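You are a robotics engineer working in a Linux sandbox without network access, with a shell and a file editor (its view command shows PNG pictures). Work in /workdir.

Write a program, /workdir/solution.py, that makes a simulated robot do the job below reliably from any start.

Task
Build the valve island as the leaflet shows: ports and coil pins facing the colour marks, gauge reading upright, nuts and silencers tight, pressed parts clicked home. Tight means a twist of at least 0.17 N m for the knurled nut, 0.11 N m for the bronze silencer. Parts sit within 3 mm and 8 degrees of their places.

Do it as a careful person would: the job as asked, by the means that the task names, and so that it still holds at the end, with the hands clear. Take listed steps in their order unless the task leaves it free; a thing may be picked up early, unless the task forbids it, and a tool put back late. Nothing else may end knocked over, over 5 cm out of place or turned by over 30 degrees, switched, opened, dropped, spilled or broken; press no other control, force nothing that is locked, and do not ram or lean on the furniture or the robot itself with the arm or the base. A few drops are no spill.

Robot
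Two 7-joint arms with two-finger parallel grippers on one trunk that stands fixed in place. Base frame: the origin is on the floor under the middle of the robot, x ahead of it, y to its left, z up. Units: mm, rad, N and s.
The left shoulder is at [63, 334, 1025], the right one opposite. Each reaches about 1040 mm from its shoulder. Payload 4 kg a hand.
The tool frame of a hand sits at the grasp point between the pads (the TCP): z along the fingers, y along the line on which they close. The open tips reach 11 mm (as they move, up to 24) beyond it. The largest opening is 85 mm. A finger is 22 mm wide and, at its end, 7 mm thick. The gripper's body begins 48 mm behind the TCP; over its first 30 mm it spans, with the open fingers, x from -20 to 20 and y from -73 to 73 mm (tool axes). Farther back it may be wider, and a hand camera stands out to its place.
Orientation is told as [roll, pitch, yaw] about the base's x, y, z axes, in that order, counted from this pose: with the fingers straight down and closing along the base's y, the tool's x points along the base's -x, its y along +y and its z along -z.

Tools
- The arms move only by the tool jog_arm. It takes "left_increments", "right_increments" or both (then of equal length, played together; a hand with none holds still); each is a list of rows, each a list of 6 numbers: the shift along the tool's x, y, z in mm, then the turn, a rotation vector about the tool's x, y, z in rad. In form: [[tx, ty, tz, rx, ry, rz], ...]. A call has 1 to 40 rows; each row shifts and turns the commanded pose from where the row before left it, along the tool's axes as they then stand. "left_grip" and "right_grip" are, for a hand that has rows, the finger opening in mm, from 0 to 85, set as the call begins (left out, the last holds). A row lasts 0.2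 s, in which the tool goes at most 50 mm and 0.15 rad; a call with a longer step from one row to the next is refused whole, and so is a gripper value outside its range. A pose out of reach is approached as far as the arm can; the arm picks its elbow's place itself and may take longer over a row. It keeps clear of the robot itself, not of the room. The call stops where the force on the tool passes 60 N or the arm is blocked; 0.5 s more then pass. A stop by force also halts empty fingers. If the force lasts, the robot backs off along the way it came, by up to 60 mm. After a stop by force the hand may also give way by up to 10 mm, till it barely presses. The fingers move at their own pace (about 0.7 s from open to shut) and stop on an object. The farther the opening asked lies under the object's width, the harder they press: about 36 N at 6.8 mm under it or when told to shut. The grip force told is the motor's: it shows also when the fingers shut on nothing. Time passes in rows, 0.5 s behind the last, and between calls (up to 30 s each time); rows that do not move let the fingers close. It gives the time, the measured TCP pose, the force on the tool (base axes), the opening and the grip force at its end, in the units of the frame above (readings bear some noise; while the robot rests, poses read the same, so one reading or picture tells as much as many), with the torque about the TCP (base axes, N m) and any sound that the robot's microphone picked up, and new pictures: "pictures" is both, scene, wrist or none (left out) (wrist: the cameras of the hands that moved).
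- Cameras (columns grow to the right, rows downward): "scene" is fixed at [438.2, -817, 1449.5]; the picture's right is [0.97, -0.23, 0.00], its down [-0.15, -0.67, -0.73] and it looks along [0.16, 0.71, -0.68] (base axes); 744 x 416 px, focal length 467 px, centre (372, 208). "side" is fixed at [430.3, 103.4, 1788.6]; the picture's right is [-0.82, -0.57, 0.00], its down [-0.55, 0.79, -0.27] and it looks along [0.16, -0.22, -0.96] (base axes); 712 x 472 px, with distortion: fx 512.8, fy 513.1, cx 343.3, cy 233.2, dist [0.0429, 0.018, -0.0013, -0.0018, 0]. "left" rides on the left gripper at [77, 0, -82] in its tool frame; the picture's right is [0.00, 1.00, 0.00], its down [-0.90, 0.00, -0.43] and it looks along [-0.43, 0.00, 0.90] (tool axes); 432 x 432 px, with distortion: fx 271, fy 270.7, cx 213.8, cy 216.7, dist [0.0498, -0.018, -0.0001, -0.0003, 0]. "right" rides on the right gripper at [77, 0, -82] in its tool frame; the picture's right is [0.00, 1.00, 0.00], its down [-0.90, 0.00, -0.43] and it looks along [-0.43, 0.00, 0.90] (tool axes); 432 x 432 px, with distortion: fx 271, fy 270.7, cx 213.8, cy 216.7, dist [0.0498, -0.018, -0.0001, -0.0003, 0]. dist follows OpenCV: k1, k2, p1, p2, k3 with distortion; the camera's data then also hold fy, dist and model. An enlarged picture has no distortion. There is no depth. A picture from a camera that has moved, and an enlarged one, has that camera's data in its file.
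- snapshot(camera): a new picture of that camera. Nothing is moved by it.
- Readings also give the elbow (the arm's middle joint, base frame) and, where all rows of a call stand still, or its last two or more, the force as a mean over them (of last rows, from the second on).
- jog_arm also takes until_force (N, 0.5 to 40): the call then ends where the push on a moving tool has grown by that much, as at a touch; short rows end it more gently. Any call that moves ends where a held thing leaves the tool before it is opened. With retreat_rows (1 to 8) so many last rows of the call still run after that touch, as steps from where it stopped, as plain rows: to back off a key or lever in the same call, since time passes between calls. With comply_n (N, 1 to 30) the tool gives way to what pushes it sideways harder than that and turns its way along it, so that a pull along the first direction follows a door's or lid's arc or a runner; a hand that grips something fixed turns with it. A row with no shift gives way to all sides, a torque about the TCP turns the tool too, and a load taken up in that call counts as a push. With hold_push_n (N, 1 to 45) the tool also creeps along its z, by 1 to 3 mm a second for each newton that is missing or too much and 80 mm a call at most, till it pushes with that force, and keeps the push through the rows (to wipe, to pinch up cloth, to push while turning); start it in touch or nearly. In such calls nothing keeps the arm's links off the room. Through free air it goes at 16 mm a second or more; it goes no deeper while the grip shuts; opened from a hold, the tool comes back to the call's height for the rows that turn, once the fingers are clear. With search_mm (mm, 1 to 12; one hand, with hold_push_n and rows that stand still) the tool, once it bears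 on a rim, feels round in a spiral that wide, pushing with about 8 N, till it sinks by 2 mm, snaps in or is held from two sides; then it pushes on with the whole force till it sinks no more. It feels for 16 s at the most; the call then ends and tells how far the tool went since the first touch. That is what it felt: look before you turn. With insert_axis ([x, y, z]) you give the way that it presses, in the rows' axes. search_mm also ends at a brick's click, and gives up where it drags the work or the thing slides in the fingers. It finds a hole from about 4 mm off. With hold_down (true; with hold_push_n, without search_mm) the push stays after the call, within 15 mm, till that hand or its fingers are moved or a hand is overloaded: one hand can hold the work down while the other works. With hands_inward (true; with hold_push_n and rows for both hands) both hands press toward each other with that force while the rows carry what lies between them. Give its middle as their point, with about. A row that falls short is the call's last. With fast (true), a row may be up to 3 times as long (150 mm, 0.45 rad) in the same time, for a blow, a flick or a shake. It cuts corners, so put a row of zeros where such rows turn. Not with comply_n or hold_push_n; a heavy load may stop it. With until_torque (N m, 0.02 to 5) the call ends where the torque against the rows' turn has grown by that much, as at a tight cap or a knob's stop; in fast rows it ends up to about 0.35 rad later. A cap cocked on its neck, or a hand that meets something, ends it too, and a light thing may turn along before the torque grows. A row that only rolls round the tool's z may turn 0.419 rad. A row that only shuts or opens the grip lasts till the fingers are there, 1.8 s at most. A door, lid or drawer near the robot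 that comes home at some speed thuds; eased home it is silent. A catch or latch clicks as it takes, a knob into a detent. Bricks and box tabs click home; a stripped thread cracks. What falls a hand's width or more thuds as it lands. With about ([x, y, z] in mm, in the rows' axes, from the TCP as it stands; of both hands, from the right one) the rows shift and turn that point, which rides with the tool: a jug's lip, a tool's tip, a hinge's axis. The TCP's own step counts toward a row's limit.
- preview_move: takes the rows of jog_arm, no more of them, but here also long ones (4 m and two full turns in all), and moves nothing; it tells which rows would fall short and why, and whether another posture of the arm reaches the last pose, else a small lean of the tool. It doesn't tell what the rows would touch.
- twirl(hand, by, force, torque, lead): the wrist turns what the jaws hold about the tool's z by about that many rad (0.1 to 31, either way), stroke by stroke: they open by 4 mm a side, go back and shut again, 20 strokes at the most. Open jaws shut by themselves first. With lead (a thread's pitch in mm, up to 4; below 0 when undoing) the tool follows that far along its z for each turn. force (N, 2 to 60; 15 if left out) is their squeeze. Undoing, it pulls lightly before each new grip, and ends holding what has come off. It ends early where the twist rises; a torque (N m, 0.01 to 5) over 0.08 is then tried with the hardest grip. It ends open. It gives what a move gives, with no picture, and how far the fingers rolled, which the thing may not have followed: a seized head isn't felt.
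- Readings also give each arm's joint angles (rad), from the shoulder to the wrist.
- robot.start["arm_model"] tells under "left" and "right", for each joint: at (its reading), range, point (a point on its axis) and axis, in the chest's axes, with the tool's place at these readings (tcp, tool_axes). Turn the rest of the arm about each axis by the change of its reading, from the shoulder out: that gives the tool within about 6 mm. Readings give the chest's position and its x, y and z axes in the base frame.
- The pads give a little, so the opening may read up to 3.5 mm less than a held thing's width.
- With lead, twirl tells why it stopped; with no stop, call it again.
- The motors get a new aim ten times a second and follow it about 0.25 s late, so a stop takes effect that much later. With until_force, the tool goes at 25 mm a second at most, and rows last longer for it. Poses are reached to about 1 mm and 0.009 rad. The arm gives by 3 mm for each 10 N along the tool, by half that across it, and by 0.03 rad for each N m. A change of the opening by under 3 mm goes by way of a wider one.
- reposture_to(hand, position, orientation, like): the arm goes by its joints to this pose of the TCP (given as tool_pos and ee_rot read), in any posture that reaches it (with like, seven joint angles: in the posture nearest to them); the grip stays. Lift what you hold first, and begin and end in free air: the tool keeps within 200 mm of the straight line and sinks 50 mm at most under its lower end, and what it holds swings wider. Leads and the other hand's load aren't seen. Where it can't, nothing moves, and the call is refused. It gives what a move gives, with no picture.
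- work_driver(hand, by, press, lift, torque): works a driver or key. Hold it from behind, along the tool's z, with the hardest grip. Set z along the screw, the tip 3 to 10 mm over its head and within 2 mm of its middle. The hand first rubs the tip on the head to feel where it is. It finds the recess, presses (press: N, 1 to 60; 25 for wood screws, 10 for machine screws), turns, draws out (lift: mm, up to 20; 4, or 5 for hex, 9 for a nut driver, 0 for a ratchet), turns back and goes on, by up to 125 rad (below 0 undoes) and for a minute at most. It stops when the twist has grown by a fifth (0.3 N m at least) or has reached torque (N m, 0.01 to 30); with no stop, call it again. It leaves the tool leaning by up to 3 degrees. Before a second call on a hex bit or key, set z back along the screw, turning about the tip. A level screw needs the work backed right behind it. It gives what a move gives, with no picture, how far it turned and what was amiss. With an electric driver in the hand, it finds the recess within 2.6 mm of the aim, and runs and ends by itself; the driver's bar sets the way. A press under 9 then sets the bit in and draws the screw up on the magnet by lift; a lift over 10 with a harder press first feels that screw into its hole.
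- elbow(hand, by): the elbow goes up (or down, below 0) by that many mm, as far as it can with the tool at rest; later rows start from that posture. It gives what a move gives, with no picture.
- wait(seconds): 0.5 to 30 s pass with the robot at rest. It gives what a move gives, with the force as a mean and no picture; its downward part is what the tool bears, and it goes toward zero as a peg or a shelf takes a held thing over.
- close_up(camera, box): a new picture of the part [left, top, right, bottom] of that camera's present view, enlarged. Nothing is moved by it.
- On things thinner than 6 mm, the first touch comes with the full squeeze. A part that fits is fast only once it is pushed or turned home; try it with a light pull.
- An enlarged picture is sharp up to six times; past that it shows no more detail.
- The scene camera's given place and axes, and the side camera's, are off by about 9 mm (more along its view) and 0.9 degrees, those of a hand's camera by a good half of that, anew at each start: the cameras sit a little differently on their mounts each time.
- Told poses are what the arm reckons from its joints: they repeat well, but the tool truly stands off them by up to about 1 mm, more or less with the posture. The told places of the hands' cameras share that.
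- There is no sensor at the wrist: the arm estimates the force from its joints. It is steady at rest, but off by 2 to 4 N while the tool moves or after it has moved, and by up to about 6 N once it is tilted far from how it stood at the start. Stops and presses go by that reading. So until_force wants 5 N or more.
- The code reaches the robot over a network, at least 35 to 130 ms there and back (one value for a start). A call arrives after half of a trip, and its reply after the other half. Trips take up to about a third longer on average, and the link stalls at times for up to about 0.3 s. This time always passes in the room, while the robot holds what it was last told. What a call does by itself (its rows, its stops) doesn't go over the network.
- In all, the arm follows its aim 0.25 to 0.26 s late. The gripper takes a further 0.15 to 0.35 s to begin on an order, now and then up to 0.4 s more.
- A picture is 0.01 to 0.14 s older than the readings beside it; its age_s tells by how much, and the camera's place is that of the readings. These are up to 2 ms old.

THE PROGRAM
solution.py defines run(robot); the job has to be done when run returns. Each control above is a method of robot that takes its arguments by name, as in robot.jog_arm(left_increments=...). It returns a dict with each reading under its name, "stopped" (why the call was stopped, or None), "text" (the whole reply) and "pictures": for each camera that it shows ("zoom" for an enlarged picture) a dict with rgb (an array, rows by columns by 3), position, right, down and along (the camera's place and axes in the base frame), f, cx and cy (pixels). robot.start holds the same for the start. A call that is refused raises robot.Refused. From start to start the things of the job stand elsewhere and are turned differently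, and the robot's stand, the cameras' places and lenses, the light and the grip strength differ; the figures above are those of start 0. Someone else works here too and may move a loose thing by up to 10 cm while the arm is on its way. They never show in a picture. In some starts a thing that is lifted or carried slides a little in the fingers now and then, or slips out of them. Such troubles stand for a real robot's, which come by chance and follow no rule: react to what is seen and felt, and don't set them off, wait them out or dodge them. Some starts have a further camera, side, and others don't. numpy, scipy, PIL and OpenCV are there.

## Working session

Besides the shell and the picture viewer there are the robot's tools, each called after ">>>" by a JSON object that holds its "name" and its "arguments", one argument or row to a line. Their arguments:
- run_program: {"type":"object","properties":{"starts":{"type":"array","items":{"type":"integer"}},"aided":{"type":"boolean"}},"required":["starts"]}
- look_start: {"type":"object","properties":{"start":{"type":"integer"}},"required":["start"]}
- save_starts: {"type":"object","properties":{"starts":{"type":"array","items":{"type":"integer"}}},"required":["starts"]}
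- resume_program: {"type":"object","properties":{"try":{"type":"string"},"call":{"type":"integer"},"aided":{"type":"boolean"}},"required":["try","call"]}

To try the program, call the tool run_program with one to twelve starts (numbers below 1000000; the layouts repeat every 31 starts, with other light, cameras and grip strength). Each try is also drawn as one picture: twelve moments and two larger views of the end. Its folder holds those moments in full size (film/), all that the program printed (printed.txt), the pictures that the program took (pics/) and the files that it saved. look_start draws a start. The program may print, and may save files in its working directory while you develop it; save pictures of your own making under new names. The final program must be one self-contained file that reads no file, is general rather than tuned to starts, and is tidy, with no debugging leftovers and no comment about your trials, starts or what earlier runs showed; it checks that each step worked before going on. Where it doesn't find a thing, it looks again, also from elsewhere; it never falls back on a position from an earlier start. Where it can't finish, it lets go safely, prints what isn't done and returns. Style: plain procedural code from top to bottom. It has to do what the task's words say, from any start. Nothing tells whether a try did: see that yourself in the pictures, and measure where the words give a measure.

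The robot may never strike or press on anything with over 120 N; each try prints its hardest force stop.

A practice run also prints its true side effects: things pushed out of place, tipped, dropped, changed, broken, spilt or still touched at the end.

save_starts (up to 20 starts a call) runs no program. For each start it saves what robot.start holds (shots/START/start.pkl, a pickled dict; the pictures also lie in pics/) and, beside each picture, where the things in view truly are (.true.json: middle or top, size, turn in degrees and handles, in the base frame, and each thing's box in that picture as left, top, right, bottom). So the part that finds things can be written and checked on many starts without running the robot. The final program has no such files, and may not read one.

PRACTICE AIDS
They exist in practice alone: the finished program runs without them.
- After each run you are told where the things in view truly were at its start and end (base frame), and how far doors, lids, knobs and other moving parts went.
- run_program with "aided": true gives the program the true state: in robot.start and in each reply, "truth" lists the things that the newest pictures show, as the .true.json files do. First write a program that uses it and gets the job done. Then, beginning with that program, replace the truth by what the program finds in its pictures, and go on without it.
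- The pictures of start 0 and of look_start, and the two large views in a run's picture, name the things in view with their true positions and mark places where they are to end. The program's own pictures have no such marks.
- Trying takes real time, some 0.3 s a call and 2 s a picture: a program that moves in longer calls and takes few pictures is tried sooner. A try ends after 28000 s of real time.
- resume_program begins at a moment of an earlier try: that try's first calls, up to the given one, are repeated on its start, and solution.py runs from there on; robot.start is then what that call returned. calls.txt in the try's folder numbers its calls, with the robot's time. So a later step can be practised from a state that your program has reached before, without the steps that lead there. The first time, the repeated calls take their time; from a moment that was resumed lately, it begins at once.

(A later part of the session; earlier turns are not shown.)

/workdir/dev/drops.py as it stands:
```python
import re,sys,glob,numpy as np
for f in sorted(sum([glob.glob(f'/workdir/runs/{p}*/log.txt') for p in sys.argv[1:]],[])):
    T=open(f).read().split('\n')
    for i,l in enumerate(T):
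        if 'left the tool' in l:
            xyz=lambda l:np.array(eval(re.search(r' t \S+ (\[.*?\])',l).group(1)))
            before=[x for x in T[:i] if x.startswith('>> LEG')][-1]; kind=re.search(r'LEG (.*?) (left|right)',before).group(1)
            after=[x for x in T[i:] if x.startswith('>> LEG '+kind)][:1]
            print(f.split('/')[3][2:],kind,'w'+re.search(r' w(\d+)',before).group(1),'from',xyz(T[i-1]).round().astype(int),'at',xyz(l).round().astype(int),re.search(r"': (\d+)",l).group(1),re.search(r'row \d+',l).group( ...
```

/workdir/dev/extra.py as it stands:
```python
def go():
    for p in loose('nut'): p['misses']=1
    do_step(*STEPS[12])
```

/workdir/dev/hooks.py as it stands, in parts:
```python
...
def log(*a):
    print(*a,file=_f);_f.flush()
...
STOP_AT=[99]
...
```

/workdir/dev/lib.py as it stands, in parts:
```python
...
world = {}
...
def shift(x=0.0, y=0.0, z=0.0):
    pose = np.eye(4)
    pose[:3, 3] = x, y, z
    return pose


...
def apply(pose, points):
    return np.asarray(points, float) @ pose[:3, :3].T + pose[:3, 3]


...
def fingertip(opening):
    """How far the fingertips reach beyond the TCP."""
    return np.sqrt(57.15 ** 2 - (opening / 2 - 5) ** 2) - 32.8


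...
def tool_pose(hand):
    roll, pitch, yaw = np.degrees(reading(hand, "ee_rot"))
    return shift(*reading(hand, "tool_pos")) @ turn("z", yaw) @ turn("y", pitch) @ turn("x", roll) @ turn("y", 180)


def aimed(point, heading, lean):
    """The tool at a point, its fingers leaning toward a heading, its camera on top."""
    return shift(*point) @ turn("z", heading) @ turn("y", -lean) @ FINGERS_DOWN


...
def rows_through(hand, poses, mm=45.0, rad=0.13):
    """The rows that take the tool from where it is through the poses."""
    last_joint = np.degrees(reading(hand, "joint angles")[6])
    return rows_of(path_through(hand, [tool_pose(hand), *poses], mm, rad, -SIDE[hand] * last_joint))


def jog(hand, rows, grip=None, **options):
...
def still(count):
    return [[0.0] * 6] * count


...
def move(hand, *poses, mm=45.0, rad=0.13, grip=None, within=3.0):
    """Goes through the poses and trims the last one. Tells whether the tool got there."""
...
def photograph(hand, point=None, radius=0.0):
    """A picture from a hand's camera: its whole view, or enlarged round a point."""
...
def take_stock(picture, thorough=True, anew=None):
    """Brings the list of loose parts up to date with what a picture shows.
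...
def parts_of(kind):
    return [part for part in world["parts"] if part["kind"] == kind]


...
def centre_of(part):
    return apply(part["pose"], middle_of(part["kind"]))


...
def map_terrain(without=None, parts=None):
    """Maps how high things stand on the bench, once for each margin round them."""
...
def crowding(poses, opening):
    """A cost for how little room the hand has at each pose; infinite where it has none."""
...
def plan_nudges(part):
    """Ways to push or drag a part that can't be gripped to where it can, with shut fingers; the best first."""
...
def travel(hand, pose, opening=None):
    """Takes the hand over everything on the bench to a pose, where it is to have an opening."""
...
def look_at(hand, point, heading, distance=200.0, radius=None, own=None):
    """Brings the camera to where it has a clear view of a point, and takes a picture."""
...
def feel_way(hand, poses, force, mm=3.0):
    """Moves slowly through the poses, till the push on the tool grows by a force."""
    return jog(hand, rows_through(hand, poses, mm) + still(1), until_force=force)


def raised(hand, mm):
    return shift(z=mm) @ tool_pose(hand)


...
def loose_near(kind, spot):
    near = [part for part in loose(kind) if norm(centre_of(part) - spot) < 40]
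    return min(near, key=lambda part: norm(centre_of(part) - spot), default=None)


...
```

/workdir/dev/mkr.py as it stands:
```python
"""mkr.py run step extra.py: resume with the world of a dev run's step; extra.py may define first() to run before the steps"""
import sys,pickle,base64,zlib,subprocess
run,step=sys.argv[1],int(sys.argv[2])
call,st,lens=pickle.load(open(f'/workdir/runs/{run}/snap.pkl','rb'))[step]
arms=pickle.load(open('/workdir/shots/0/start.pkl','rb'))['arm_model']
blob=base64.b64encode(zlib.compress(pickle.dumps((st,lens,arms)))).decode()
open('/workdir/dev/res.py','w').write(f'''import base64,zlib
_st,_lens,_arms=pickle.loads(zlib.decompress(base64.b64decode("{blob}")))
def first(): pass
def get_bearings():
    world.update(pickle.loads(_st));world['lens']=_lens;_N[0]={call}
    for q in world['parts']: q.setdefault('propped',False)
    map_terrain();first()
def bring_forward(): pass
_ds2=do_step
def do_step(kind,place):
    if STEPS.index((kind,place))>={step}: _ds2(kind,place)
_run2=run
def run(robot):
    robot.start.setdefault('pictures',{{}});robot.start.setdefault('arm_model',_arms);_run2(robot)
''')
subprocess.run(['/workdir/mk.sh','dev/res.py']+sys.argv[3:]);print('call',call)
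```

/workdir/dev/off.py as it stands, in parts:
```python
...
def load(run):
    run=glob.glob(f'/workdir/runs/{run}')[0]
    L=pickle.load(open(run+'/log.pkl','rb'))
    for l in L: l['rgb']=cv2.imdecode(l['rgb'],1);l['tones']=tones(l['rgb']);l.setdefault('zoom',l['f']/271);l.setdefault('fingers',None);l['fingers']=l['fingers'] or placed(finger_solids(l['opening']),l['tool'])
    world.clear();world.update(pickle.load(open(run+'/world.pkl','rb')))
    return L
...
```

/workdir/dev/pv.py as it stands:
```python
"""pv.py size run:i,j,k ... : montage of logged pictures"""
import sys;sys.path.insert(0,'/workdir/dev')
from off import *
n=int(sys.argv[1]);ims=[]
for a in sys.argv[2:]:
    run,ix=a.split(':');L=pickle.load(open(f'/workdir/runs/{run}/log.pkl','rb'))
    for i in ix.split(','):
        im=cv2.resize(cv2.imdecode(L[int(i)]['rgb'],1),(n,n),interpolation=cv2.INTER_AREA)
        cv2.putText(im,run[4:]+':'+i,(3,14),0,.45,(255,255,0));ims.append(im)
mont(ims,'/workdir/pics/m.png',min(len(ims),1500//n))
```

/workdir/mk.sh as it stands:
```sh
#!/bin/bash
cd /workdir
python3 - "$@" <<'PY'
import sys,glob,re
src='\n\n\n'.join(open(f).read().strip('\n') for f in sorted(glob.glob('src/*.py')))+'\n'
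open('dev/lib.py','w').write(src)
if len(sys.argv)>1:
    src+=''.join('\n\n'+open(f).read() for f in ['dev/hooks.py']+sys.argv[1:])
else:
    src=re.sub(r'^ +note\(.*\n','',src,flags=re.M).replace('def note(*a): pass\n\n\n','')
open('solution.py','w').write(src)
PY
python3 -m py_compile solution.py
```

View /workdir/pics/m.png

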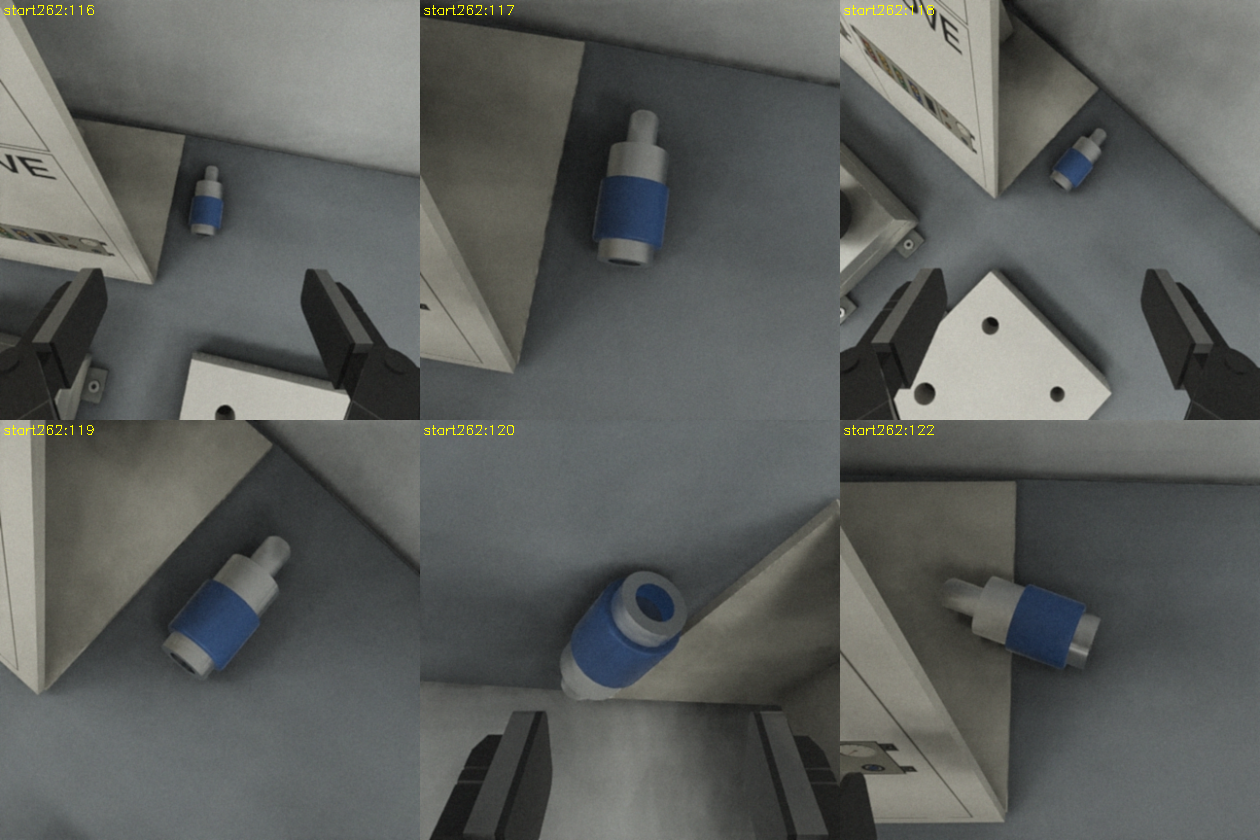

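```bash
cd /workdir && for r in $(ls runs | grep -E "start(14|45|76|107|138|169|200|231)$"); do [ -f runs/$r/log.txt ] && { echo $r $(grep -c . runs/$r/log.txt) $(head -c 60 runs/$r/printed.txt | head -1); grep -E ">> (nudge|LEG coupling)" runs/$r/log.txt | cut -c1-150|head -6; }; done; python3 dev/drops.py 054 | tail -25
```

```text
007_start14 46 0.73 left [ 0.63 -0.51 -1.07] [718.63 -74.05 774.12] 0.58 0.
014_start14 737 Not done: the gauge could not be fitted; a gauge is not fitt
>> nudge 2.17 [ 10.05 -17.29] [ 0.5   0.   -0.87]
>> nudge 2.16 [17.35 -9.95] [ 0.34  0.   -0.94]
>> nudge 2.17 [19.3   5.23] [ 0.48 -0.13 -0.87]
>> nudge 2.34 [19.33 -5.12] [ 0.48 -0.13 -0.87]
>> nudge 2.57 [19.33 -5.12] [ 0.48 -0.13 -0.87]
>> nudge 3.01 [ 10.05 -17.29] [ 0.71  0.   -0.71]
015_start14 166 The valve island is built.
>> LEG coupling right c23.8 w23 o44/37 34/50>110/-40  [ 915.3  -378.52  751.5 ] tilt90 score0.66
>> LEG coupling right c0.0 w23 o37/37 50/10>30/10  [ 556. -220.  740.] tilt0 score0.34
021_start76 843 The valve island is built.
>> nudge 13.2 [-60.     0.01] [ 0.61  0.35 -0.71]
>> nudge 12.25 [-19.32   5.18] [ 0.5   0.5  -0.71]
>> LEG coupling right c16.9 w52 o66/66 51/50>90/10 STAGE [ 853.88 -384.91  751.5 ] tilt90 score0.35
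>> LEG coupling right c3.8 w23 o37/37 170/-40>50/50  [592.07  -0.6  751.5 ] tilt90 score0.27
029_start138 777 Not done: the coupling could not be fitted; still to be fitt
>> nudge 13.23 [-60.    -0.04] [ 0.61  0.35 -0.71]
>> nudge 11.79 [-19.32   5.16] [ 0.5   0.5  -0.71]
>> LEG coupling right c16.5 w52 o66/66 46/50>90/10 STAGE [ 854.57 -384.12  751.5 ] tilt90 score0.49
031_start138 93 The valve island is built.
>> nudge 58.4 [19.32 -5.18] [ 0.47  0.47 -0.74]
>> LEG coupling right c26.1 w23 o44/37 33/60>80/-30 STAGE [ 933.58 -383.37  751.5 ] tilt90 score0.59
>> LEG coupling right c0.0 w23 o37/37 50/10>30/10  [ 558.79 -216.9   740.  ] tilt0 score0.54
032_start138 93 The valve island is built.
>> nudge 23.13 [19.32 -5.18] [ 0.47  0.47 -0.74]
>> LEG coupling right c26.7 w23 o52/37 38/50>90/-40 STAGE [ 933.87 -383.51  751.5 ] tilt90 score0.57
>> LEG coupling right c5.5 w23 o37/37 -163/-29>70/60  [ 563.07 -221.07  751.5 ] tilt90 score0.51
033_start138 64
>> nudge 25.0 [-20.   0.] [ 0.47  0.47 -0.74]
>> LEG coupling right c29.2 w23 o57/37 60/40>120/40 STAGE [ 834.12 -395.19  751.5 ] tilt90 score0.60
>> LEG coupling right c6.0 w23 o37/37 120/-40>50/50  [574.98 -31.42 751.5 ] tilt90 score0.56
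034_start169 785 The valve island is built.
>> nudge 23.11 [19.32 -5.18] [ 0.47  0.47 -0.74]
>> LEG coupling right c28.4 w23 o48/37 37/50>90/-40 STAGE [ 933.   -384.18  751.5 ] tilt90 score0.56
>> LEG coupling right c5.3 w23 o37/37 173/-29>70/60  [ 556.24 -222.29  751.5 ] tilt90 score0.33
050_start200 886 The valve island is built.
>> LEG coupling right c32.0 w23 o48/37 40/50>90/-40 STAGE [ 915.54 -378.59  751.5 ] tilt90 score0.38
>> LEG coupling right c7.2 w23 o37/37 -171/-29>80/60  [ 557.7  -223.32  751.5 ] tilt90 score0.47
4_start248 red valve w30 from [551 247 769] at [718  98 830] 25 row 23  -> ['[703  138 740  ] tilt0']
4_start248 blue valve w30 from [856 215 768] at [785 214 813] 32 row 7  -> ['[866 205 740  ] tilt0']
4_start248 blue valve w30 from [857 215 768] at [771 215 813] 32 row 8  -> ['[867 207   740  ] tilt0']
4_start248 blue valve w30 from [856 215 768] at [664 -42 826] 32 row 27  -> ['[663  35 740  ] tilt0']
4_start252 coil w38 from [565  12 813] at [564  12 813] 3 row 2  -> ['[602  133 770 ] tilt180']
4_start252 coil w22 from [594 119 772] at [590 100 823] 29 row 7  -> ['[599 136 740 ] tilt0']
4_start254 green valve w9 from [820 395 798] at [812 362 850] 40 row 7  -> ['[825 405 740  ] tilt0']
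4_start254 nut w24 from [572 116 770] at [670 128 876] 15 row 13  -> ['[650 156 740 ] tilt0']
4_start254 nut w24 from [ 783 -191  777] at [ 699 -190  833] 27 row 8  -> ['[556 220 755 ] tilt180']
4_start254 coupling w23 from [638  54 790] at [ 668 -212  845] 22 row 22  -> []
4_start259 yellow valve w30 from [720 311 770] at [571 310 816] 30 row 12  -> ['[661 306  740  ] tilt0']
4_start263 blue valve w30 from [619 353 771] at [518 228 825] 40 row 20  -> ['[506 271 740  ] tilt0']
4_start263 coil w22 from [487  -1 772] at [516  17 819] 25 row 20  -> ['[542  -6 750 ] tilt90']
4_start274 coil w22 from [457 113 773] at [514  73 818] 17 row 8  -> ['[ 435 -280  740 ] tilt0']
4_start274 coil w22 from [520  -2 773] at [526 -20 819] 37 row 8  -> ['[491   2 750 ] tilt90']
4_start274 coil w22 from [519  -1 774] at [555 -95 818] 17 row 11  -> ['[544 -55 750 ] tilt90']
4_start274 coil w38 from [535 -78 772] at [528 -59 821] 32 row 13  -> ['[568 -19 750 ] tilt90']
4_start277 nut w24 from [ 592 -162  769] at [599 -96 815] 22 row 8  -> ['[ 644 -122  740 ] tilt0']
4_start277 nut w24 from [ 640 -123  770] at [618 -15 815] 21 row 12  -> ['[562  -9 740 ] tilt0']
```

```bash
cd /workdir && cat src/20_models.py | sed -n 1,139p; cat dev/tn2.py dev/mc.py dev/off.py
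```

```text
# ---------------------------------------------------------------- the things

# The manifold's frame lies on its top at the middle station; x points away from the colour marks.
BENCH_HEIGHT = 740.0
MANIFOLD_HEIGHT = 36.0
STATIONS = (108.0, 54.0, 0.0, -54.0, -108.0)
EXHAUST_PORTS = ((26.0, -162.0), (-26.0, -162.0))
GAUGE_PORT = (26.0, -220.0)
AIR_PORT = (-30.0, -220.0)
VALVE_COLOURS = ("red", "yellow", "green", "blue")


# A part's frame lies under its middle or bore, and is turned like the manifold's once it is fitted.
def valve_solids(colour):
    solids = [box(-30, 30, -15, 15, 0, 9.5), box(-29.7, 29.7, -14.7, 14.7, 9.5, 27.8, colour),
              drum(4.5, 4.5, 28, 58, at=shift(8)), drum(4, 4, 58, 69.5, at=shift(8)),
              drum(3, 3, 27.8, 28, at=shift(-23.3))]
    for side in (-1, 1):
        port = shift(0, 7 * side, 18) @ turn("y", -90)
        solids += [drum(5, 5, 30, 37.3, at=port), drum(5, 5, 37.3, 39.3, at=port),
                   box(-8, 20, 13 * side - 1.2, 13 * side + 1.2, 27.8, 30, colour)]
    return solids


def silencer_solids(collar):
    cone = drum(9.5, 8.5, 17, 42.4, "bronze")
    cone["edges"][cone["edges"][:, 2] > 42, -1] = True       # its top is rounded off
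    return [cone, collar, drum(6.3, 6.3, 0, 8, "yellow")]


SOLIDS = {
    **{colour + " valve": valve_solids(colour) for colour in VALVE_COLOURS},
    "plate": [box(-29.7, 29.7, -14.7, 14.7, 0.3, 15.8, "black"), box(-30, 30, -15, 15, 0, 9.5, "black"),
              drum(2.8, 2.8, -0.1, 0, "black", shift(21)), drum(2.8, 2.8, -0.1, 0, "black", shift(-21))],
    "coil": [box(-16, 12, -10.8, 10.8, 0, 30, "black"), drum(5, 5, 30, 30.1, "black"), drum(5, 5, -0.1, 0, "black"),
             box(-26, -16, -3.2, 3.2, 23.2, 24), box(-26, -16, 5.1, 5.9, 7.7, 14), box(-26, -16, -5.9, -5.1, 7.7, 14)],
    "nut": [drum(11.9, 11.9, 4, 14.2, "yellow"), drum(9.5, 9.5, 0, 4, "yellow"),
            drum(4.3, 4.3, 14.9, 15), drum(4.3, 4.3, -0.1, 0)],
    "silencer": silencer_solids(drum(10.6, 10.6, 8, 17, "yellow")),
    "coupling": [drum(11.5, 11.5, 25.5, 45.3, "blue"), drum(10.2, 10.2, 14, 25.5), drum(5, 5, 0, 14),
                 drum(9, 9, 45.3, 52), drum(5.4, 5.4, 52, 52.1, "blue")],
    "gauge": [drum(19.7, 19.7, 22, 40, "black"), drum(18.1, 18.1, 40, 40.1, "white"), drum(7, 7, 14, 22),
              drum(4, 4, 0, 14)],
}
# From close by it shows how a silencer's hexagon is turned.
CLOSE_SHAPES = {"silencer": [silencer_solids(drum(11.5, 11.5, 8, 17, "yellow", turn("z", spin), 6))
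                             for spin in range(0, 60, 10)]}
KEY_COLOUR = {**{colour + " valve": colour for colour in VALVE_COLOURS}, "plate": "black", "coil": "black",
              "nut": "yellow", "silencer": "bronze", "coupling": "blue", "gauge": "white"}
COUNT = {kind: {"coil": 4, "nut": 4, "silencer": 2}.get(kind, 1) for kind in SOLIDS}
ROUND = ("nut", "silencer", "coupling", "gauge")
# Parts that look much the same either way up, and the turn that takes the one way to the other.
TURNED_OVER = {kind: shift(z=height) @ turn("x", 180) for kind, height in (("plate", 15.8), ("coil", 30), ("nut", 15))}
STEM_LENGTH = {"silencer": 8.0, "coupling": 14.0, "gauge": 14.0}
DIAL_HEIGHT = 40.0
NEEDLE_HEADING = 135.0      # where the gauge's needle rests when its dial reads upright

# What is fixed to the bench, in the manifold's frame.
BENCH = box(-278, 226, -651, 545, -37, -36)
MANIFOLD = box(-52, 52, -250, 135, -36, 0)
BLOCK = box(-48, 67, -432, -317, -36, -16)
SCREW_TABS = [box(24, 46, -265, 151, -36, -31), box(-46, -24, -265, 151, -36, -31), box(-1, 20, -446, -303, -36, -31)]
MANIFOLD_PAINTED = ([box(-53, -43, -121, 121, -14, 0)],
                    [drum(9, 9, 0, 2, at=shift(*port)) for port in (GAUGE_PORT, AIR_PORT)],
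                    [box(-15, 15, station - 9, station + 9, -1, 0) for station in STATIONS])
WALL = box(224, 400, -800, 700, -36, 900)

# The leaflet's frame lies at the middle of its lower edge, its z running up the sheet.
LEAFLET_LEAN = 15.0
LEAFLET = box(0, 3, -210, 210, 0, 303)
LEAFLET_PRINT = box(0, 1, -205, 205, 40, 303)
LEAFLET_FOOT = placed([box(0, 121, -210, 210, 0, 3)], turn("y", -LEAFLET_LEAN))[0]


# The steps of the leaflet, in its order: each part and its place in the manifold's frame.
STEPS = ([(colour + " valve", (0, y, 0)) for colour, y in zip(VALVE_COLOURS, STATIONS)]
         + [("plate", (0, STATIONS[4], 0))]
         + [("coil", (8, y, 28)) for y in STATIONS[:4]]
         + [("nut", (8, y, 58)) for y in STATIONS[:4]]
         + [("silencer", (*port, -7.7)) for port in EXHAUST_PORTS]
         + [("gauge", (*GAUGE_PORT, -12)), ("coupling", (*AIR_PORT, -12))])

# How far above its place a part meets the rim of its pins, stem or port, and how far once it has entered.
ENTRY = {"valve": (8.0, 4.5), "plate": (8.0, 4.5), "coil": (42.0, 30.0), "nut": (12.0, 9.8),
         "silencer": (8.0, 6.8), "gauge": (13.5, 10.5), "coupling": (13.5, 10.5)}

# For screwing: the hand's lean, how far its heading may stray, its opening and fingertip height while rolling,
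# the rounds that it takes, the fingertip height while tightening, and the twist that counts as tight (N m).
THREADS = {"nut": {"lean": 25, "heading": 28, "opening": 26.5, "rolling": 7.5, "rounds": 23,
                   "tightening": 7.0, "twist": 0.17},
           "silencer": {"lean": 16, "heading": 90, "opening": 21.0, "rolling": 27.0, "rounds": 17,
                        "tightening": 13.0, "twist": 0.11}}
STROKE = 36         # degrees that a tightening stroke goes to either side
FIRST_TURN = 40     # degrees that start a thread before the part is let go

# What the manifold's top shows round the places of the parts.
LANDMARKS = ([box(-15, 15, y - 9, y + 9, 0, 0.1) for y in STATIONS]
             + [drum(3, 3, 0.1, 0.2, at=shift(x, y)) for x in (-9, 0, 9) for y in STATIONS]
             + [drum(6.5, 6.5, 0, 0.1, at=shift(*port)) for port in EXHAUST_PORTS]
             + [drum(bore + rim, bore + rim, top - 0.1, top, at=shift(*port))
                for rim, top in ((4.1, 1.4), (0, 1.5)) for port, bore in ((GAUGE_PORT, 4.3), (AIR_PORT, 5.3))])


def middle_of(kind):
    """The middle of a part's coloured body."""
    return next(body for body in SOLIDS[kind] if body["colour"])["corners"].mean(0)


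def cloud_of(kind):
    """Points along a part's edges."""
    return np.vstack([body["edges"][::4, :3] for body in SOLIDS[kind]])


def fingertip(opening):
    """How far the fingertips reach beyond the TCP."""
    return np.sqrt(57.15 ** 2 - (opening / 2 - 5) ** 2) - 32.8


def slab(half_width, lower, upper):
    """A body of one width between two cuts, each given as (from y, to y, z)."""
    rings = [np.array([[-half_width, y0, z], [half_width, y0, z], [half_width, y1, z], [-half_width, y1, z]], float)
             for y0, y1, z in (lower, upper)]
    return solid(*rings, None)


def finger_solids(opening):
    """Both fingers in the tool's frame: pad, back, knuckle, links and root."""
    tip, y = fingertip(opening), opening / 2
    finger = [box(-11, 11, y, y + 7.3, tip - 38, tip), slab(8, (y, y + 14, tip - 33), (y, y + 12, tip - 9)),
              slab(13.5, (y + 2, y + 28, tip - 44), (y + 2, y + 14, tip - 33)),
              slab(19.5, (5, 21, -77), (y + 1, y + 15, tip - 38)),
              slab(13.5, (40, 73, -78), (y + 14, y + 28, tip - 44)), box(-20, 20, 0, 28, -78, -48)]
    return finger + placed(finger, turn("z", 180))


# The rest of the hand: palm, cable box, camera, the wrist's own camera; and rings round the last link.
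HAND_BOXES = [box(-32, 32, -68, 68, -95, -72), box(-56, -37, -20, 20, -118, -82), box(37, 97, -17, 17, -118, -80),
              box(40, 85, -47, 47, -170, -138)]
HAND_RINGS = corners_of([drum(46, 50, z, z - 15, sides=14) for z in range(-95, -380, -30)])
import sys;sys.path.insert(0,'/workdir/dev')
from cp import *
import lib
L=load('050_start220');p=L[32];world.update(pickle.loads(L[31]['state']))
part=parts_of('yellow valve')[0];print(part['pose'],centre_of(part),world['bench'][:3,3],world['leaflet'][:3,3],apply(world['leaflet'],[[0,210,0],[0,210,303]]))
points = apply(part["pose"], cloud_of(part["kind"]))
points = points[points[:, 2] > part["level"] + 7]
tools, costs = pushers(points[:, 2].max() - part["level"])
frames = [shift(*centre_of(part)[:2], part["level"]) @ turn("z", heading) for heading in range(0, 360, 15)]
map_terrain()
for pl in plan_nudges(part)[:8]: print(round(pl['cost'],1),pl['push'][:2,3])
"""mc.py n: where can a fallen part be gripped? green direct, yellow rough, blue after a nudge, red not"""
import sys;sys.path.insert(0,'/workdir/dev')
from cp import *
from multiprocessing import Pool
RUNS=['050_start201','050_start220','050_start221','050_start229']
KINDS=['green valve','plate','coil','nut','silencer','coupling','gauge']
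def make(seed):
    r=np.random.default_rng(seed);run=RUNS[seed%4];snap(run,0);kind=r.choice(KINDS,p=[.25,.07,.2,.2,.12,.08,.08])
    last=max(i for i,(k,_) in enumerate(STEPS) if k==kind)
    world['parts']=[dict(kind=k,pose=world['bench']@shift(*pl),fitted=True,place=pl) for k,pl in STEPS[:last]]
    rests=[a for a in attitudes(kind,True)+attitudes(kind,False) if not 5<tilt_of(a)<80]
    if kind in('nut','gauge'): rests+=[np.eye(4)]*15*(kind=='nut')+[turn('y',180)]*15
    if kind=='gauge': rests+=[turn('z',h)@turn('y',55) for h in range(0,360,12)]
    map_terrain();fx=fixtures()+placed([WALL],world['bench'])
    while True:
        xy=[world['bench'][0,3]+r.uniform(-90,215),world['bench'][1,3]+r.uniform(-520,380)]
        pose=settled(kind,shift(*xy)@rests[r.integers(len(rests))]@shift(*-middle_of(kind)),BENCH_HEIGHT)
        pts=apply(pose,cloud_of(kind));l=apply(inv(world['leaflet']),np.r_[xy,750])
        if l[0]>0 and abs(l[1])<200: continue
        if all((pts@b['normals'].T-b['offsets']).max(1).min()>0 for b in fx) and top_under(np.r_[xy,750])==740: break
    part=dict(kind=kind,pose=pose,level=740.,fitted=False,propped=False);world['parts'].append(part)
    return part
def grade(part):
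    map_terrain(part);kind=part['kind']
    if np.isfinite(stances(kind,part['pose'])['cost'].min()): return 0
    if any(np.isfinite(rough_stances(part,s,a)['cost'].min()) for s,a in [(s,0) for s in(-15,15,-30,30)]+[(s,a) for s in(0,-22,22,-36,36) for a in(0,-10,10)]): return 1
    return 3
def job(seed):
    part=make(seed);c=centre_of(part);g=grade(part);up=part['pose'][2,:3]
    if g==3 and NUDGE:
        for _ in range(2):
            t=time.time();N=plan_nudges(part);print(seed,part['kind'],round(time.time()-t),[(n['drags'],round(n['cost']),n['push'][:2,3].round()) for n in N[:1]],file=open('/tmp/mc.log','a'))
            if not N: break
            part['pose']=N[0]['push']@part['pose']
            if grade(part)<3: g=2;break
    return seed,part['kind'],c,g,up
NUDGE=len(sys.argv)>2
if __name__=='__main__':
    seeds=range(int(sys.argv[1])) if sys.argv[1].isdigit() else [r[0] for r in pickle.load(open(sys.argv[1],'rb')) if r[3]==3]
    R=Pool(2).map(job,seeds,1);pickle.dump(R,open('/tmp/mc.pkl','wb'));ims=[]
    for i,run in enumerate(RUNS):
        snap(run,0);b=world['bench'][:3,3];im=np.full((340,940,3),235,np.uint8)
        px=lambda p:np.int32(np.c_[400-(np.atleast_2d(p)[:,1]-b[1]),230-(np.atleast_2d(p)[:,0]-b[0])])
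        for body in fixtures(): cv2.fillConvexPoly(im,cv2.convexHull(px(body['corners'])),(170,170,170))
        cv2.putText(im,str(b.round()),(400,15),0,.5,(0,0,0))
        for s,k,c,g,up in R:
            if s%4==i: cv2.putText(im,{'green valve':'v','coupling':'k'}.get(k,k[0]),tuple(map(int,px(c)[0]+[-4,4])),0,.5,[(0,160,0),(200,150,0),(0,0,255),(255,0,0)][g],1+(g>1))
        ims.append(im)
    cv2.imwrite('/workdir/pics/m.png',np.vstack(ims)[...,::-1])
    for k in KINDS: print(k,np.bincount([r[3] for r in R if r[1]==k],minlength=4))
import sys,pickle,glob,json,time;sys.path.insert(0,'/workdir/dev')
from lib import *
import lib
from mont import mont
np.set_printoptions(suppress=True,precision=2,linewidth=200)
def load(run):
    run=glob.glob(f'/workdir/runs/{run}')[0]
    L=pickle.load(open(run+'/log.pkl','rb'))
    for l in L: l['rgb']=cv2.imdecode(l['rgb'],1);l['tones']=tones(l['rgb']);l.setdefault('zoom',l['f']/271);l.setdefault('fingers',None);l['fingers']=l['fingers'] or placed(finger_solids(l['opening']),l['tool'])
    world.clear();world.update(pickle.load(open(run+'/world.pkl','rb')))
    return L
def truth(s):
    th={}
    for f in glob.glob(f'/workdir/shots/{s}/pics/*.true.json'):
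        for t in json.load(open(f))['things']: th[(t['name'],tuple(t['centre']))]=t
    return list(th.values())
def tri(*o):
    A=np.zeros((3,3));b=np.zeros(3)
    for p,u,v in o:
        C=p['camera'];d=unit(C[:3,:3]@np.r_[(np.array([u,v])-p['centre'])/p['f'],1]);M=np.eye(3)-np.outer(d,d);A+=M;b+=M@C[:3,3]
    return np.linalg.solve(A,b)

def draw(p,items,scale=1,im=None):
    im=cv2.resize(p['rgb'],None,fx=scale,fy=scale,interpolation=cv2.INTER_CUBIC)
    for sol,P in items:
        for u,v in (project(p,outline(p,sol,P,[])[0])+.5)*scale-.5: cv2.circle(im,(int(round(u*8)),int(round(v*8))),3,(255,0,255),-1,cv2.LINE_AA,3)
    return im
NAMES={'solenoid coil':'coil','knurled nut':'nut','blanking plate':'plate','bronze silencer':'silencer','air coupling':'coupling'}
def tpose(t):
    k=NAMES.get(t['name'],t['name'])
    return k,shift(t['centre'][0],t['centre'][1],t['foot_top_z'][0])@turn('z',t['yaw']+90)@shift(4 if 'valve' in k else 7 if k=='coil' else 0)
```

```bash
cd /workdir && cat > dev/x_b.py <<'E'
STOP_AT[0]=0
def drag(h,top,heading,lean,way,depth=7,roll=0):
    tool=aimed(top,heading,lean)@shift(11*np.sign(lean),0,-fingertip(0))
    map_terrain();log('room',crowding((shift(z=5)@tool)[None],0));travel(h,shift(z=25)@tool,0)
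    feel_way(h,[shift(z=-4)@tool],5)
    jog(h,rows_through(h,[raised(h,-depth)],5.0)+still(2))
    photograph(h,apply(tool_pose(h),[0,0,24]),50)
    jog(h,rows_through(h,[shift(*way)@tool_pose(h)],5.0)+still(1))
    photograph(h,apply(tool_pose(h),[0,0,24]),50)
    move(h,raised(h,50),within=25)
def see(kind,spot):
    spot=np.array(spot,float);take_stock(look_at('right',spot,20));spot=centre_of(loose_near(kind,spot));take_stock(photograph('right',spot,70),anew=spot);q=loose_near(kind,spot);log('SEE',kind,centre_of(q),q['pose'][:3,2]);return q
def first():
    q=see('coupling',[880,-380,751])
    for lean,depth in((54,7),(42,7),(42,13)):
        c=centre_of(q);ax=q['pose'][:3,2]*[1,1,0]
        drag('right',c+[0,0,11.5],30,lean,25*ax,depth)
        q=see('coupling',c+12*ax)
    drag('right',[584,-296,770],0,54,[-30,0,0])
E
python3 dev/mkr.py 054_start262 0 dev/x_b.py
```

```text
call 47
```

>>> {"name": "resume_program", "arguments": {
  "try": "054_start262",
  "call": 47
}}

```text
start 262: the program ran to its end; ended at 144 s after 51 calls; force stops 0; side effects: none; picture: runs/055_start262/film.png
truly, at the start (base frame, mm): solenoid coil middle [628.0, 56.0, 755.0], turned 78.0 degrees; solenoid coil middle [532.0, -360.0, 755.0], turned 0.0 degrees; solenoid coil middle [584.0, -296.0, 755.0], turned 180.0 degrees; solenoid coil middle [499.0, 58.0, 755.0], turned -166.0 degrees; red valve middle [603.0, 131.0, 775.0], turned 75.0 degrees; knurled nut middle [544.0, -309.0, 747.0], turned 4.0 degrees; yellow valve middle [596.0, 248.0, 775.0], turned -67.0 degrees; knurled nut middle [556.0, -545.0, 747.0], turned 149.0 degrees; green valve middle [772.0, 324.0, 775.0], turned 131.0 degrees; knurled nut middle [582.0, -48.0, 747.0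], turned -95.0 degrees; blue valve middle [807.0, 163.0, 775.0], turned -77.0 degrees; knurled nut middle [554.0, -446.0, 747.0], turned 80.0 degrees; blanking plate middle [638.0, -394.0, 748.0], turned -58.0 degrees; bronze silencer middle [640.0, -203.0, 762.0], turned -24.0 degrees; bronze silencer middle [609.0, -553.0, 762.0], turned -93.0 degrees; air coupling middle [890.0, -380.0, 751.0], turned -85.0 degrees
truly, at the end (base frame, mm): solenoid coil middle [628.0, 56.0, 755.0], turned 78.0 degrees; solenoid coil middle [532.0, -360.0, 755.0], turned 0.0 degrees; solenoid coil middle [555.0, -296.0, 755.0], turned -180.0 degrees; solenoid coil middle [499.0, 58.0, 755.0], turned -166.0 degrees; red valve middle [603.0, 131.0, 775.0], turned 75.0 degrees; knurled nut middle [531.0, -309.0, 747.0], turned 10.0 degrees; yellow valve middle [596.0, 248.0, 775.0], turned -67.0 degrees; knurled nut middle [556.0, -545.0, 747.0], turned 149.0 degrees; green valve middle [772.0, 324.0, 775.0], turned 131.0 degrees; knurled nut middle [582.0, -48.0, 747.0], turned -95.0 degrees; blue valve middle [807.0, 163.0, 775.0], turned -77.0 degrees; knurled nut middle [554.0, -446.0, 747.0], turned 80.0 degrees; blanking plate middle [638.0, -394.0, 748.0], turned -58.0 degrees; bronze silencer middle [640.0, -203.0, 762.0], turned -24.0 degrees; bronze silencer middle [609.0, -553.0, 762.0], turned -93.0 degrees; air coupling middle [876.0, -381.0, 751.0], turned -87.0 degrees
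Not done: dev stop; still to be fitted: red valve, yellow valve, green valve, blue valve, plate, coil, coil, coil, coil, nut, nut, nut, nut, silencer, silencer, gauge, coupling.
t 144 real 122 cpu 16 []
```

```bash
cd /workdir && grep -E "SEE|drag|room" runs/055_start262/log.txt | cut -c1-150; python3 dev/pv.py 420 055_start262:2,3,6,7,10,11
```

```text
SEE coupling [ 880.84 -381.27  751.5 ] [-1.   -0.07 -0.  ]
room [0.]
  #52 drag/travel/set_fingers {'right': 1, 'right_grip': 0.0} t 80.3 [826.5, -399.2, 832.3] 20/40 F [0.3, 0.3, 0.9] M -0.07 w 0.0 27.8 q [-0.7  1.4 -1
  #53 drag/travel/move {'right': 5} t 81.9 [869.5, -387.7, 811.4] 30/54 F [-0.4, -0.2, 1.3] M 0.13 w 0.0 28.1 q [-0.8  1.6 -1.6  1.1  1.4  0.6  0.3] e
  #54 first/drag/feel_way {'right': 11, 'until_force': 5} t 84.7 [869.7, -387.9, 785.3] 30/54 F [-0.1, 0.9, 2.9] M 0.02 w 0.0 24.5 q [-0.8  1.7 -1.6  
  #55 get_bearings/first/drag {'right': 4} t 86.0 [869.7, -387.9, 784.9] 30/55 F [-3.8, 1.3, 8.6] M 0.0 w 0.0 24.8 q [-0.8  1.7 -1.6  1.1  1.4  0.6  0
  #56 get_bearings/first/drag close_up pic2
  #57 get_bearings/first/drag {'right': 6} t 87.9 [844.7, -389.6, 779.2] 30/54 F [-0.5, 1.1, 0.4] M -0.2 w 0.0 27.9 q [-0.8  1.7 -1.5  1.2  1.5  0.5  
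  #58 get_bearings/first/drag close_up pic3
  #59 first/drag/move {'right': 3} t 89.2 [844.1, -389.8, 829.0] 30/54 F [0.5, -0.6, 0.2] M 0.16 w 0.0 28.4 q [-0.8  1.6 -1.5  1.2  1.4  0.6  0.2] el 
SEE coupling [ 880.06 -381.43  751.5 ] [-1.   -0.07 -0.  ]
room [5.]
  #64 drag/travel/set_fingers {'right': 1, 'right_grip': 0.0} t 96.3 [830.7, -396.5, 841.2] 20/30 F [1.4, 0.0, 0.1] M -0.12 w 0.0 28.0 q [-0.6  1.4 -1
  #65 drag/travel/move {'right': 5} t 97.8 [873.0, -385.3, 813.0] 30/42 F [-0.2, -0.6, 1.8] M -0.06 w 0.0 28.5 q [-0.6  1.5 -1.5  0.9  1.3  0.8  0.3] 
  #66 first/drag/feel_way {'right': 11, 'until_force': 5} t 100.8 [873.2, -385.2, 787.8] 30/42 F [-0.1, 0.3, 3.1] M 0.1 w 0.0 24.7 q [-0.6  1.6 -1.5  
  #67 get_bearings/first/drag {'right': 4} t 102.2 [873.4, -385.3, 787.5] 30/42 F [-3.8, 0.9, 9.9] M 0.03 w 0.0 25.2 q [-0.6  1.6 -1.5  0.9  1.3  0.8 
  #68 get_bearings/first/drag close_up pic6
  #69 get_bearings/first/drag {'right': 6} t 104.0 [848.4, -387.3, 780.5] 30/42 F [0.5, 0.9, -0.4] M -0.07 w 0.0 27.9 q [-0.7  1.6 -1.4  1.1  1.4  0.7
  #70 get_bearings/first/drag close_up pic7
  #71 first/drag/move {'right': 3} t 105.3 [848.4, -386.9, 831.0] 30/42 F [-0.1, 0.0, -0.5] M -0.18 w 0.0 28.4 q [-0.7  1.5 -1.5  1.1  1.3  0.8  0.2] 
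SEE coupling [ 882.4  -381.27  751.5 ] [-1.   -0.06 -0.  ]
room [5.]
  #76 drag/travel/set_fingers {'right': 1, 'right_grip': 0.0} t 112.4 [829.3, -396.2, 840.5] 20/30 F [0.6, 0.1, -0.2] M -0.02 w 0.0 26.3 q [-0.6  1.4 
  #77 drag/travel/move {'right': 5} t 114.0 [875.7, -385.8, 813.4] 30/42 F [-0.5, -0.3, 0.2] M -0.03 w 0.0 26.9 q [-0.6  1.5 -1.5  0.9  1.3  0.8  0.3]
  #78 first/drag/feel_way {'right': 11, 'until_force': 5} t 116.8 [875.8, -384.7, 787.6] 30/42 F [-0.3, 0.4, 2.4] M -0.01 w 0.0 26.6 q [-0.6  1.6 -1.5
  #79 get_bearings/first/drag {'right': 5} t 118.3 [876.9, -384.6, 787.8] 30/43 F [-4.5, 0.5, 13.9] M -0.05 w 0.0 24.6 q [-0.6  1.6 -1.5  0.9  1.3  0.
  #80 get_bearings/first/drag close_up pic10
  #81 get_bearings/first/drag {'right': 6} t 120.2 [856.2, -386.0, 788.4] 30/43 F [7.6, 0.5, 12.3] M -0.06 w 0.0 24.5 q [-0.7  1.5 -1.4  1.1  1.3  0.7
  #82 get_bearings/first/drag close_up pic11
  #83 first/drag/move {'right': 3} t 121.4 [852.8, -385.9, 825.6] 30/42 F [-0.3, -0.5, 0.2] M -0.15 w 0.0 26.9 q [-0.7  1.5 -1.5  1.   1.3  0.8  0.2] 
SEE coupling [ 866.55 -381.76  751.5 ] [-1.   -0.04  0.  ]
room [0.]
  #90 drag/travel/move {'right': 8, 'right_grip': 0.0} t 131.7 [570.5, -296.0, 818.1] 0/54 F [0.8, -0.1, 1.2] M 0.24 w 0.0 28.2 q [-0.7  1.5 -1.3  2.4
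  #91 first/drag/feel_way {'right': 11, 'until_force': 5} t 134.4 [571.4, -295.6, 792.5] -0/54 F [-0.2, -0.2, 2.6] M 0.11 w 0.0 27.6 q [-0.7  1.6 -1.2
  #92 get_bearings/first/drag {'right': 4} t 135.8 [571.4, -295.5, 792.2] -0/55 F [-2.0, -1.2, 13.4] M 0.22 w 0.0 24.6 q [-0.7  1.6 -1.2  2.4  2.8  1.
  #93 get_bearings/first/drag close_up pic14
  #94 get_bearings/first/drag {'right': 7} t 137.8 [544.4, -295.9, 792.5] -0/55 F [5.5, -1.8, 10.0] M 0.06 w 0.0 25.1 q [-0.6  1.6 -1.2  2.5  2.8  1.8
  #95 get_bearings/first/drag close_up pic15
  #96 first/drag/move {'right': 3} t 139.1 [543.1, -295.3, 836.0] -0/54 F [-0.2, 0.9, 0.1] M -0.26 w 0.0 28.0 q [-0.6  1.5 -1.4  2.5  2.6  1.7 -1.9] e
```

View /workdir/pics/m.png

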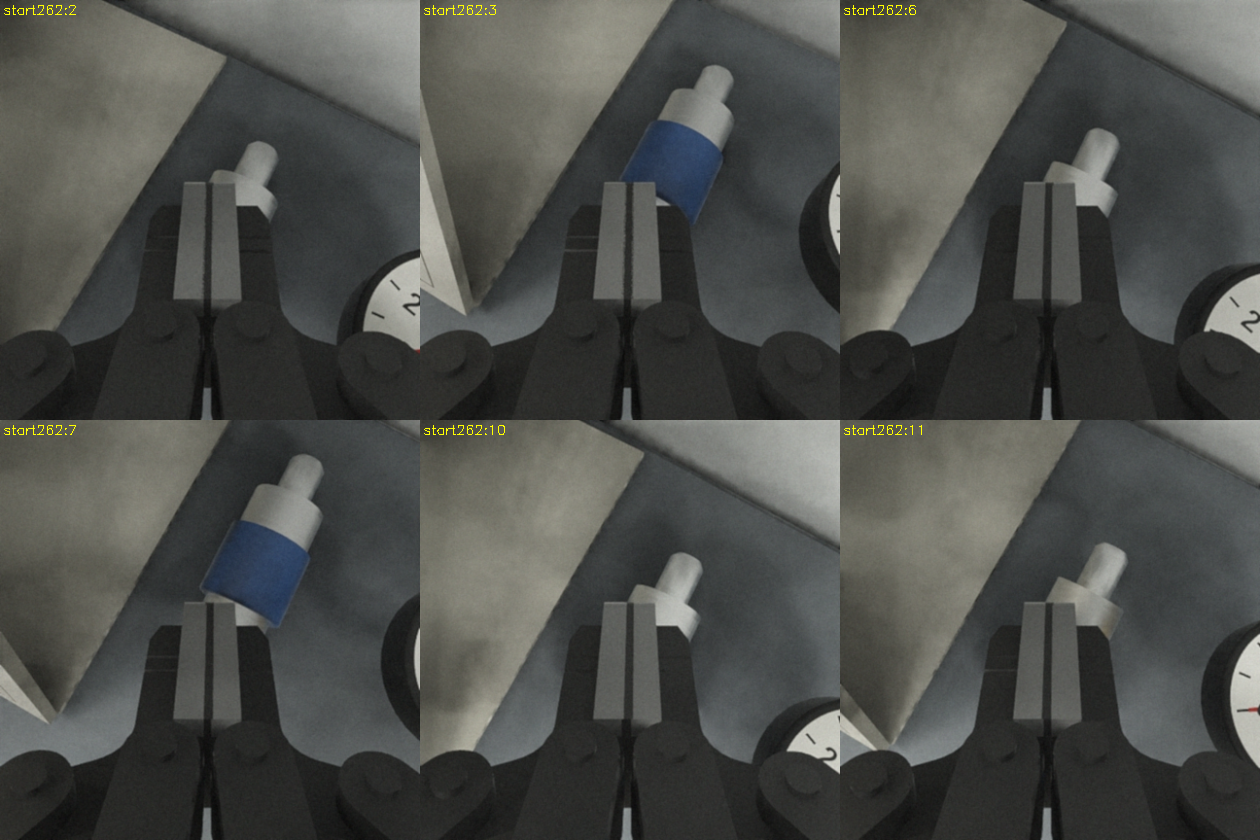

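```bash
cd /workdir && cat dev/cp.py | head -30; cat > dev/tn2.py <<'E'
import sys;sys.path.insert(0,'/workdir/dev')
from cp import *
import lib
for a in sys.argv[1:]:
    run,i,kind=a.split(':')
    L=load(run);world.update(pickle.loads(L[int(i)]['state']))
    part=parts_of(kind)[0];print(a,centre_of(part),part['pose'][:3,2],part['propped'],part['level'],apply(inv(world['leaflet']),centre_of(part)))
    t=time.time();P=plan_nudges(part);print(len(P),time.time()-t)
    for pl in P[:5]: print('  ',pl['drags'],round(pl['cost'],1),pl['push'][:2,3],pl['course'][1][:3,2])
E
python3 dev/tn2.py 054_start262:117:coupling 054_start262:122:coupling 054_start262:124:coupling 054_start262:126:coupling
```

```text
"""cp.py run first last [size]: list (and montage) the zoom pictures of a clean run, by call number"""
import sys;sys.path.insert(0,'/workdir/dev')
from off import *
def hl(T): h=heading_of(T);return f"{h:.0f}/{np.degrees(np.arcsin((turn('z',-h)@T)[0,2])):.0f}"
def pics(run):
    d=f'/workdir/runs/{run}'
    calls=[l.split() for l in open(d+'/calls.txt') if 'close_up' in l]
    out=[]
    for c,f in zip(calls,sorted(glob.glob(d+'/pics/*_zoom.png'),key=lambda f:int(f.split('/')[-1].split('_')[0]))):
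        j=json.load(open(f[:-3]+'json'));C=shift(*j['position']);C[:3,:3]=np.c_[j['right'],j['down'],j['along']]
        out.append(dict(call=int(c[0]),t=float(c[1]),file=f,told=C,camera=C,tool=C@inv(CAMERA_MOUNT),f=j['f'],centre=np.array([j['cx'],j['cy']])-.5,zoom=j['f']/271))
    return out
if __name__=='__main__':
    ims=[];n=int(sys.argv[4]) if len(sys.argv)>4 else 300
    for p in pics(sys.argv[1]):
        if int(sys.argv[2])<=p['call']<=int(sys.argv[3]):
            print(p['call'],p['t'],p['tool'][:3,3].round(),hl(p['tool']),round(p['zoom'],1))
            im=cv2.resize(cv2.imread(p['file'])[...,::-1],(n,n),interpolation=cv2.INTER_AREA);cv2.putText(im,str(p['call']),(3,14),0,.5,(255,255,0));ims.append(im)
    mont(ims,'/workdir/pics/m.png',min(len(ims),1500//n))
def full(p,hand,opening,err=None):
    """a clean run's picture as photograph() gives it"""
    rgb=cv2.imread(p['file'])[...,::-1].copy();err=world['mount error'][hand]
    return dict(p,rgb=rgb,tones=tones(rgb),camera=p['told']@err,fingers=placed(finger_solids(opening),p['tool']))
def snap(run,step):
    S=pickle.load(open(f'/workdir/runs/{run}/snap.pkl','rb'))[step];world.clear();world.update(pickle.loads(S[1]))
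054_start262:117:coupling [ 880.98 -381.46  751.5 ] [-1.   -0.07 -0.  ] False 740.0 [  51.36 -238.63   26.48]
14 3.572403907775879
   True 0.1 [-38.64 -10.35] [ 0.7   0.4  -0.59]
   True 0.2 [-60.   0.] [ 0.7   0.4  -0.59]
   True 14.1 [-40.   0.] [ 0.7   0.4  -0.59]
   True 19.7 [-19.32  -5.18] [ 0.7   0.4  -0.59]
   True 20.1 [-20.   0.] [ 0.7   0.4  -0.59]
054_start262:122:coupling [ 884.46 -366.52  751.85] [-0.34 -0.94  0.04] False 740.0 [  55.13 -223.82   27.85]
4 1.505033016204834
   False 40.7 [20.  0.] [ 0.65  0.17 -0.74]
   False 41.4 [19.32 -5.18] [ 0.58  0.33 -0.74]
   False 42.7 [40.  0.] [ 0.58  0.33 -0.74]
   False 43.9 [ 38.64 -10.35] [ 0.47  0.47 -0.74]
054_start262:124:coupling [ 899.48 -364.3   751.78] [-0.04 -1.   -0.03] False 740.0 [  69.72 -222.12   31.69]
2 0.9785881042480469
   False 41.3 [20.  0.] [ 0.58  0.33 -0.74]
   False 43.6 [19.32 -5.18] [ 0.47  0.47 -0.74]
054_start262:126:coupling [ 920.47 -363.88  751.78] [-0.04 -1.   -0.03] False 740.0 [  90.   -222.43   37.13]
2 0.8074595928192139
   False 44.6 [ 0. 20.] [ 0.7   0.4  -0.59]
   False 45.9 [ 5.18 19.32] [ 0.57  0.57 -0.59]
```

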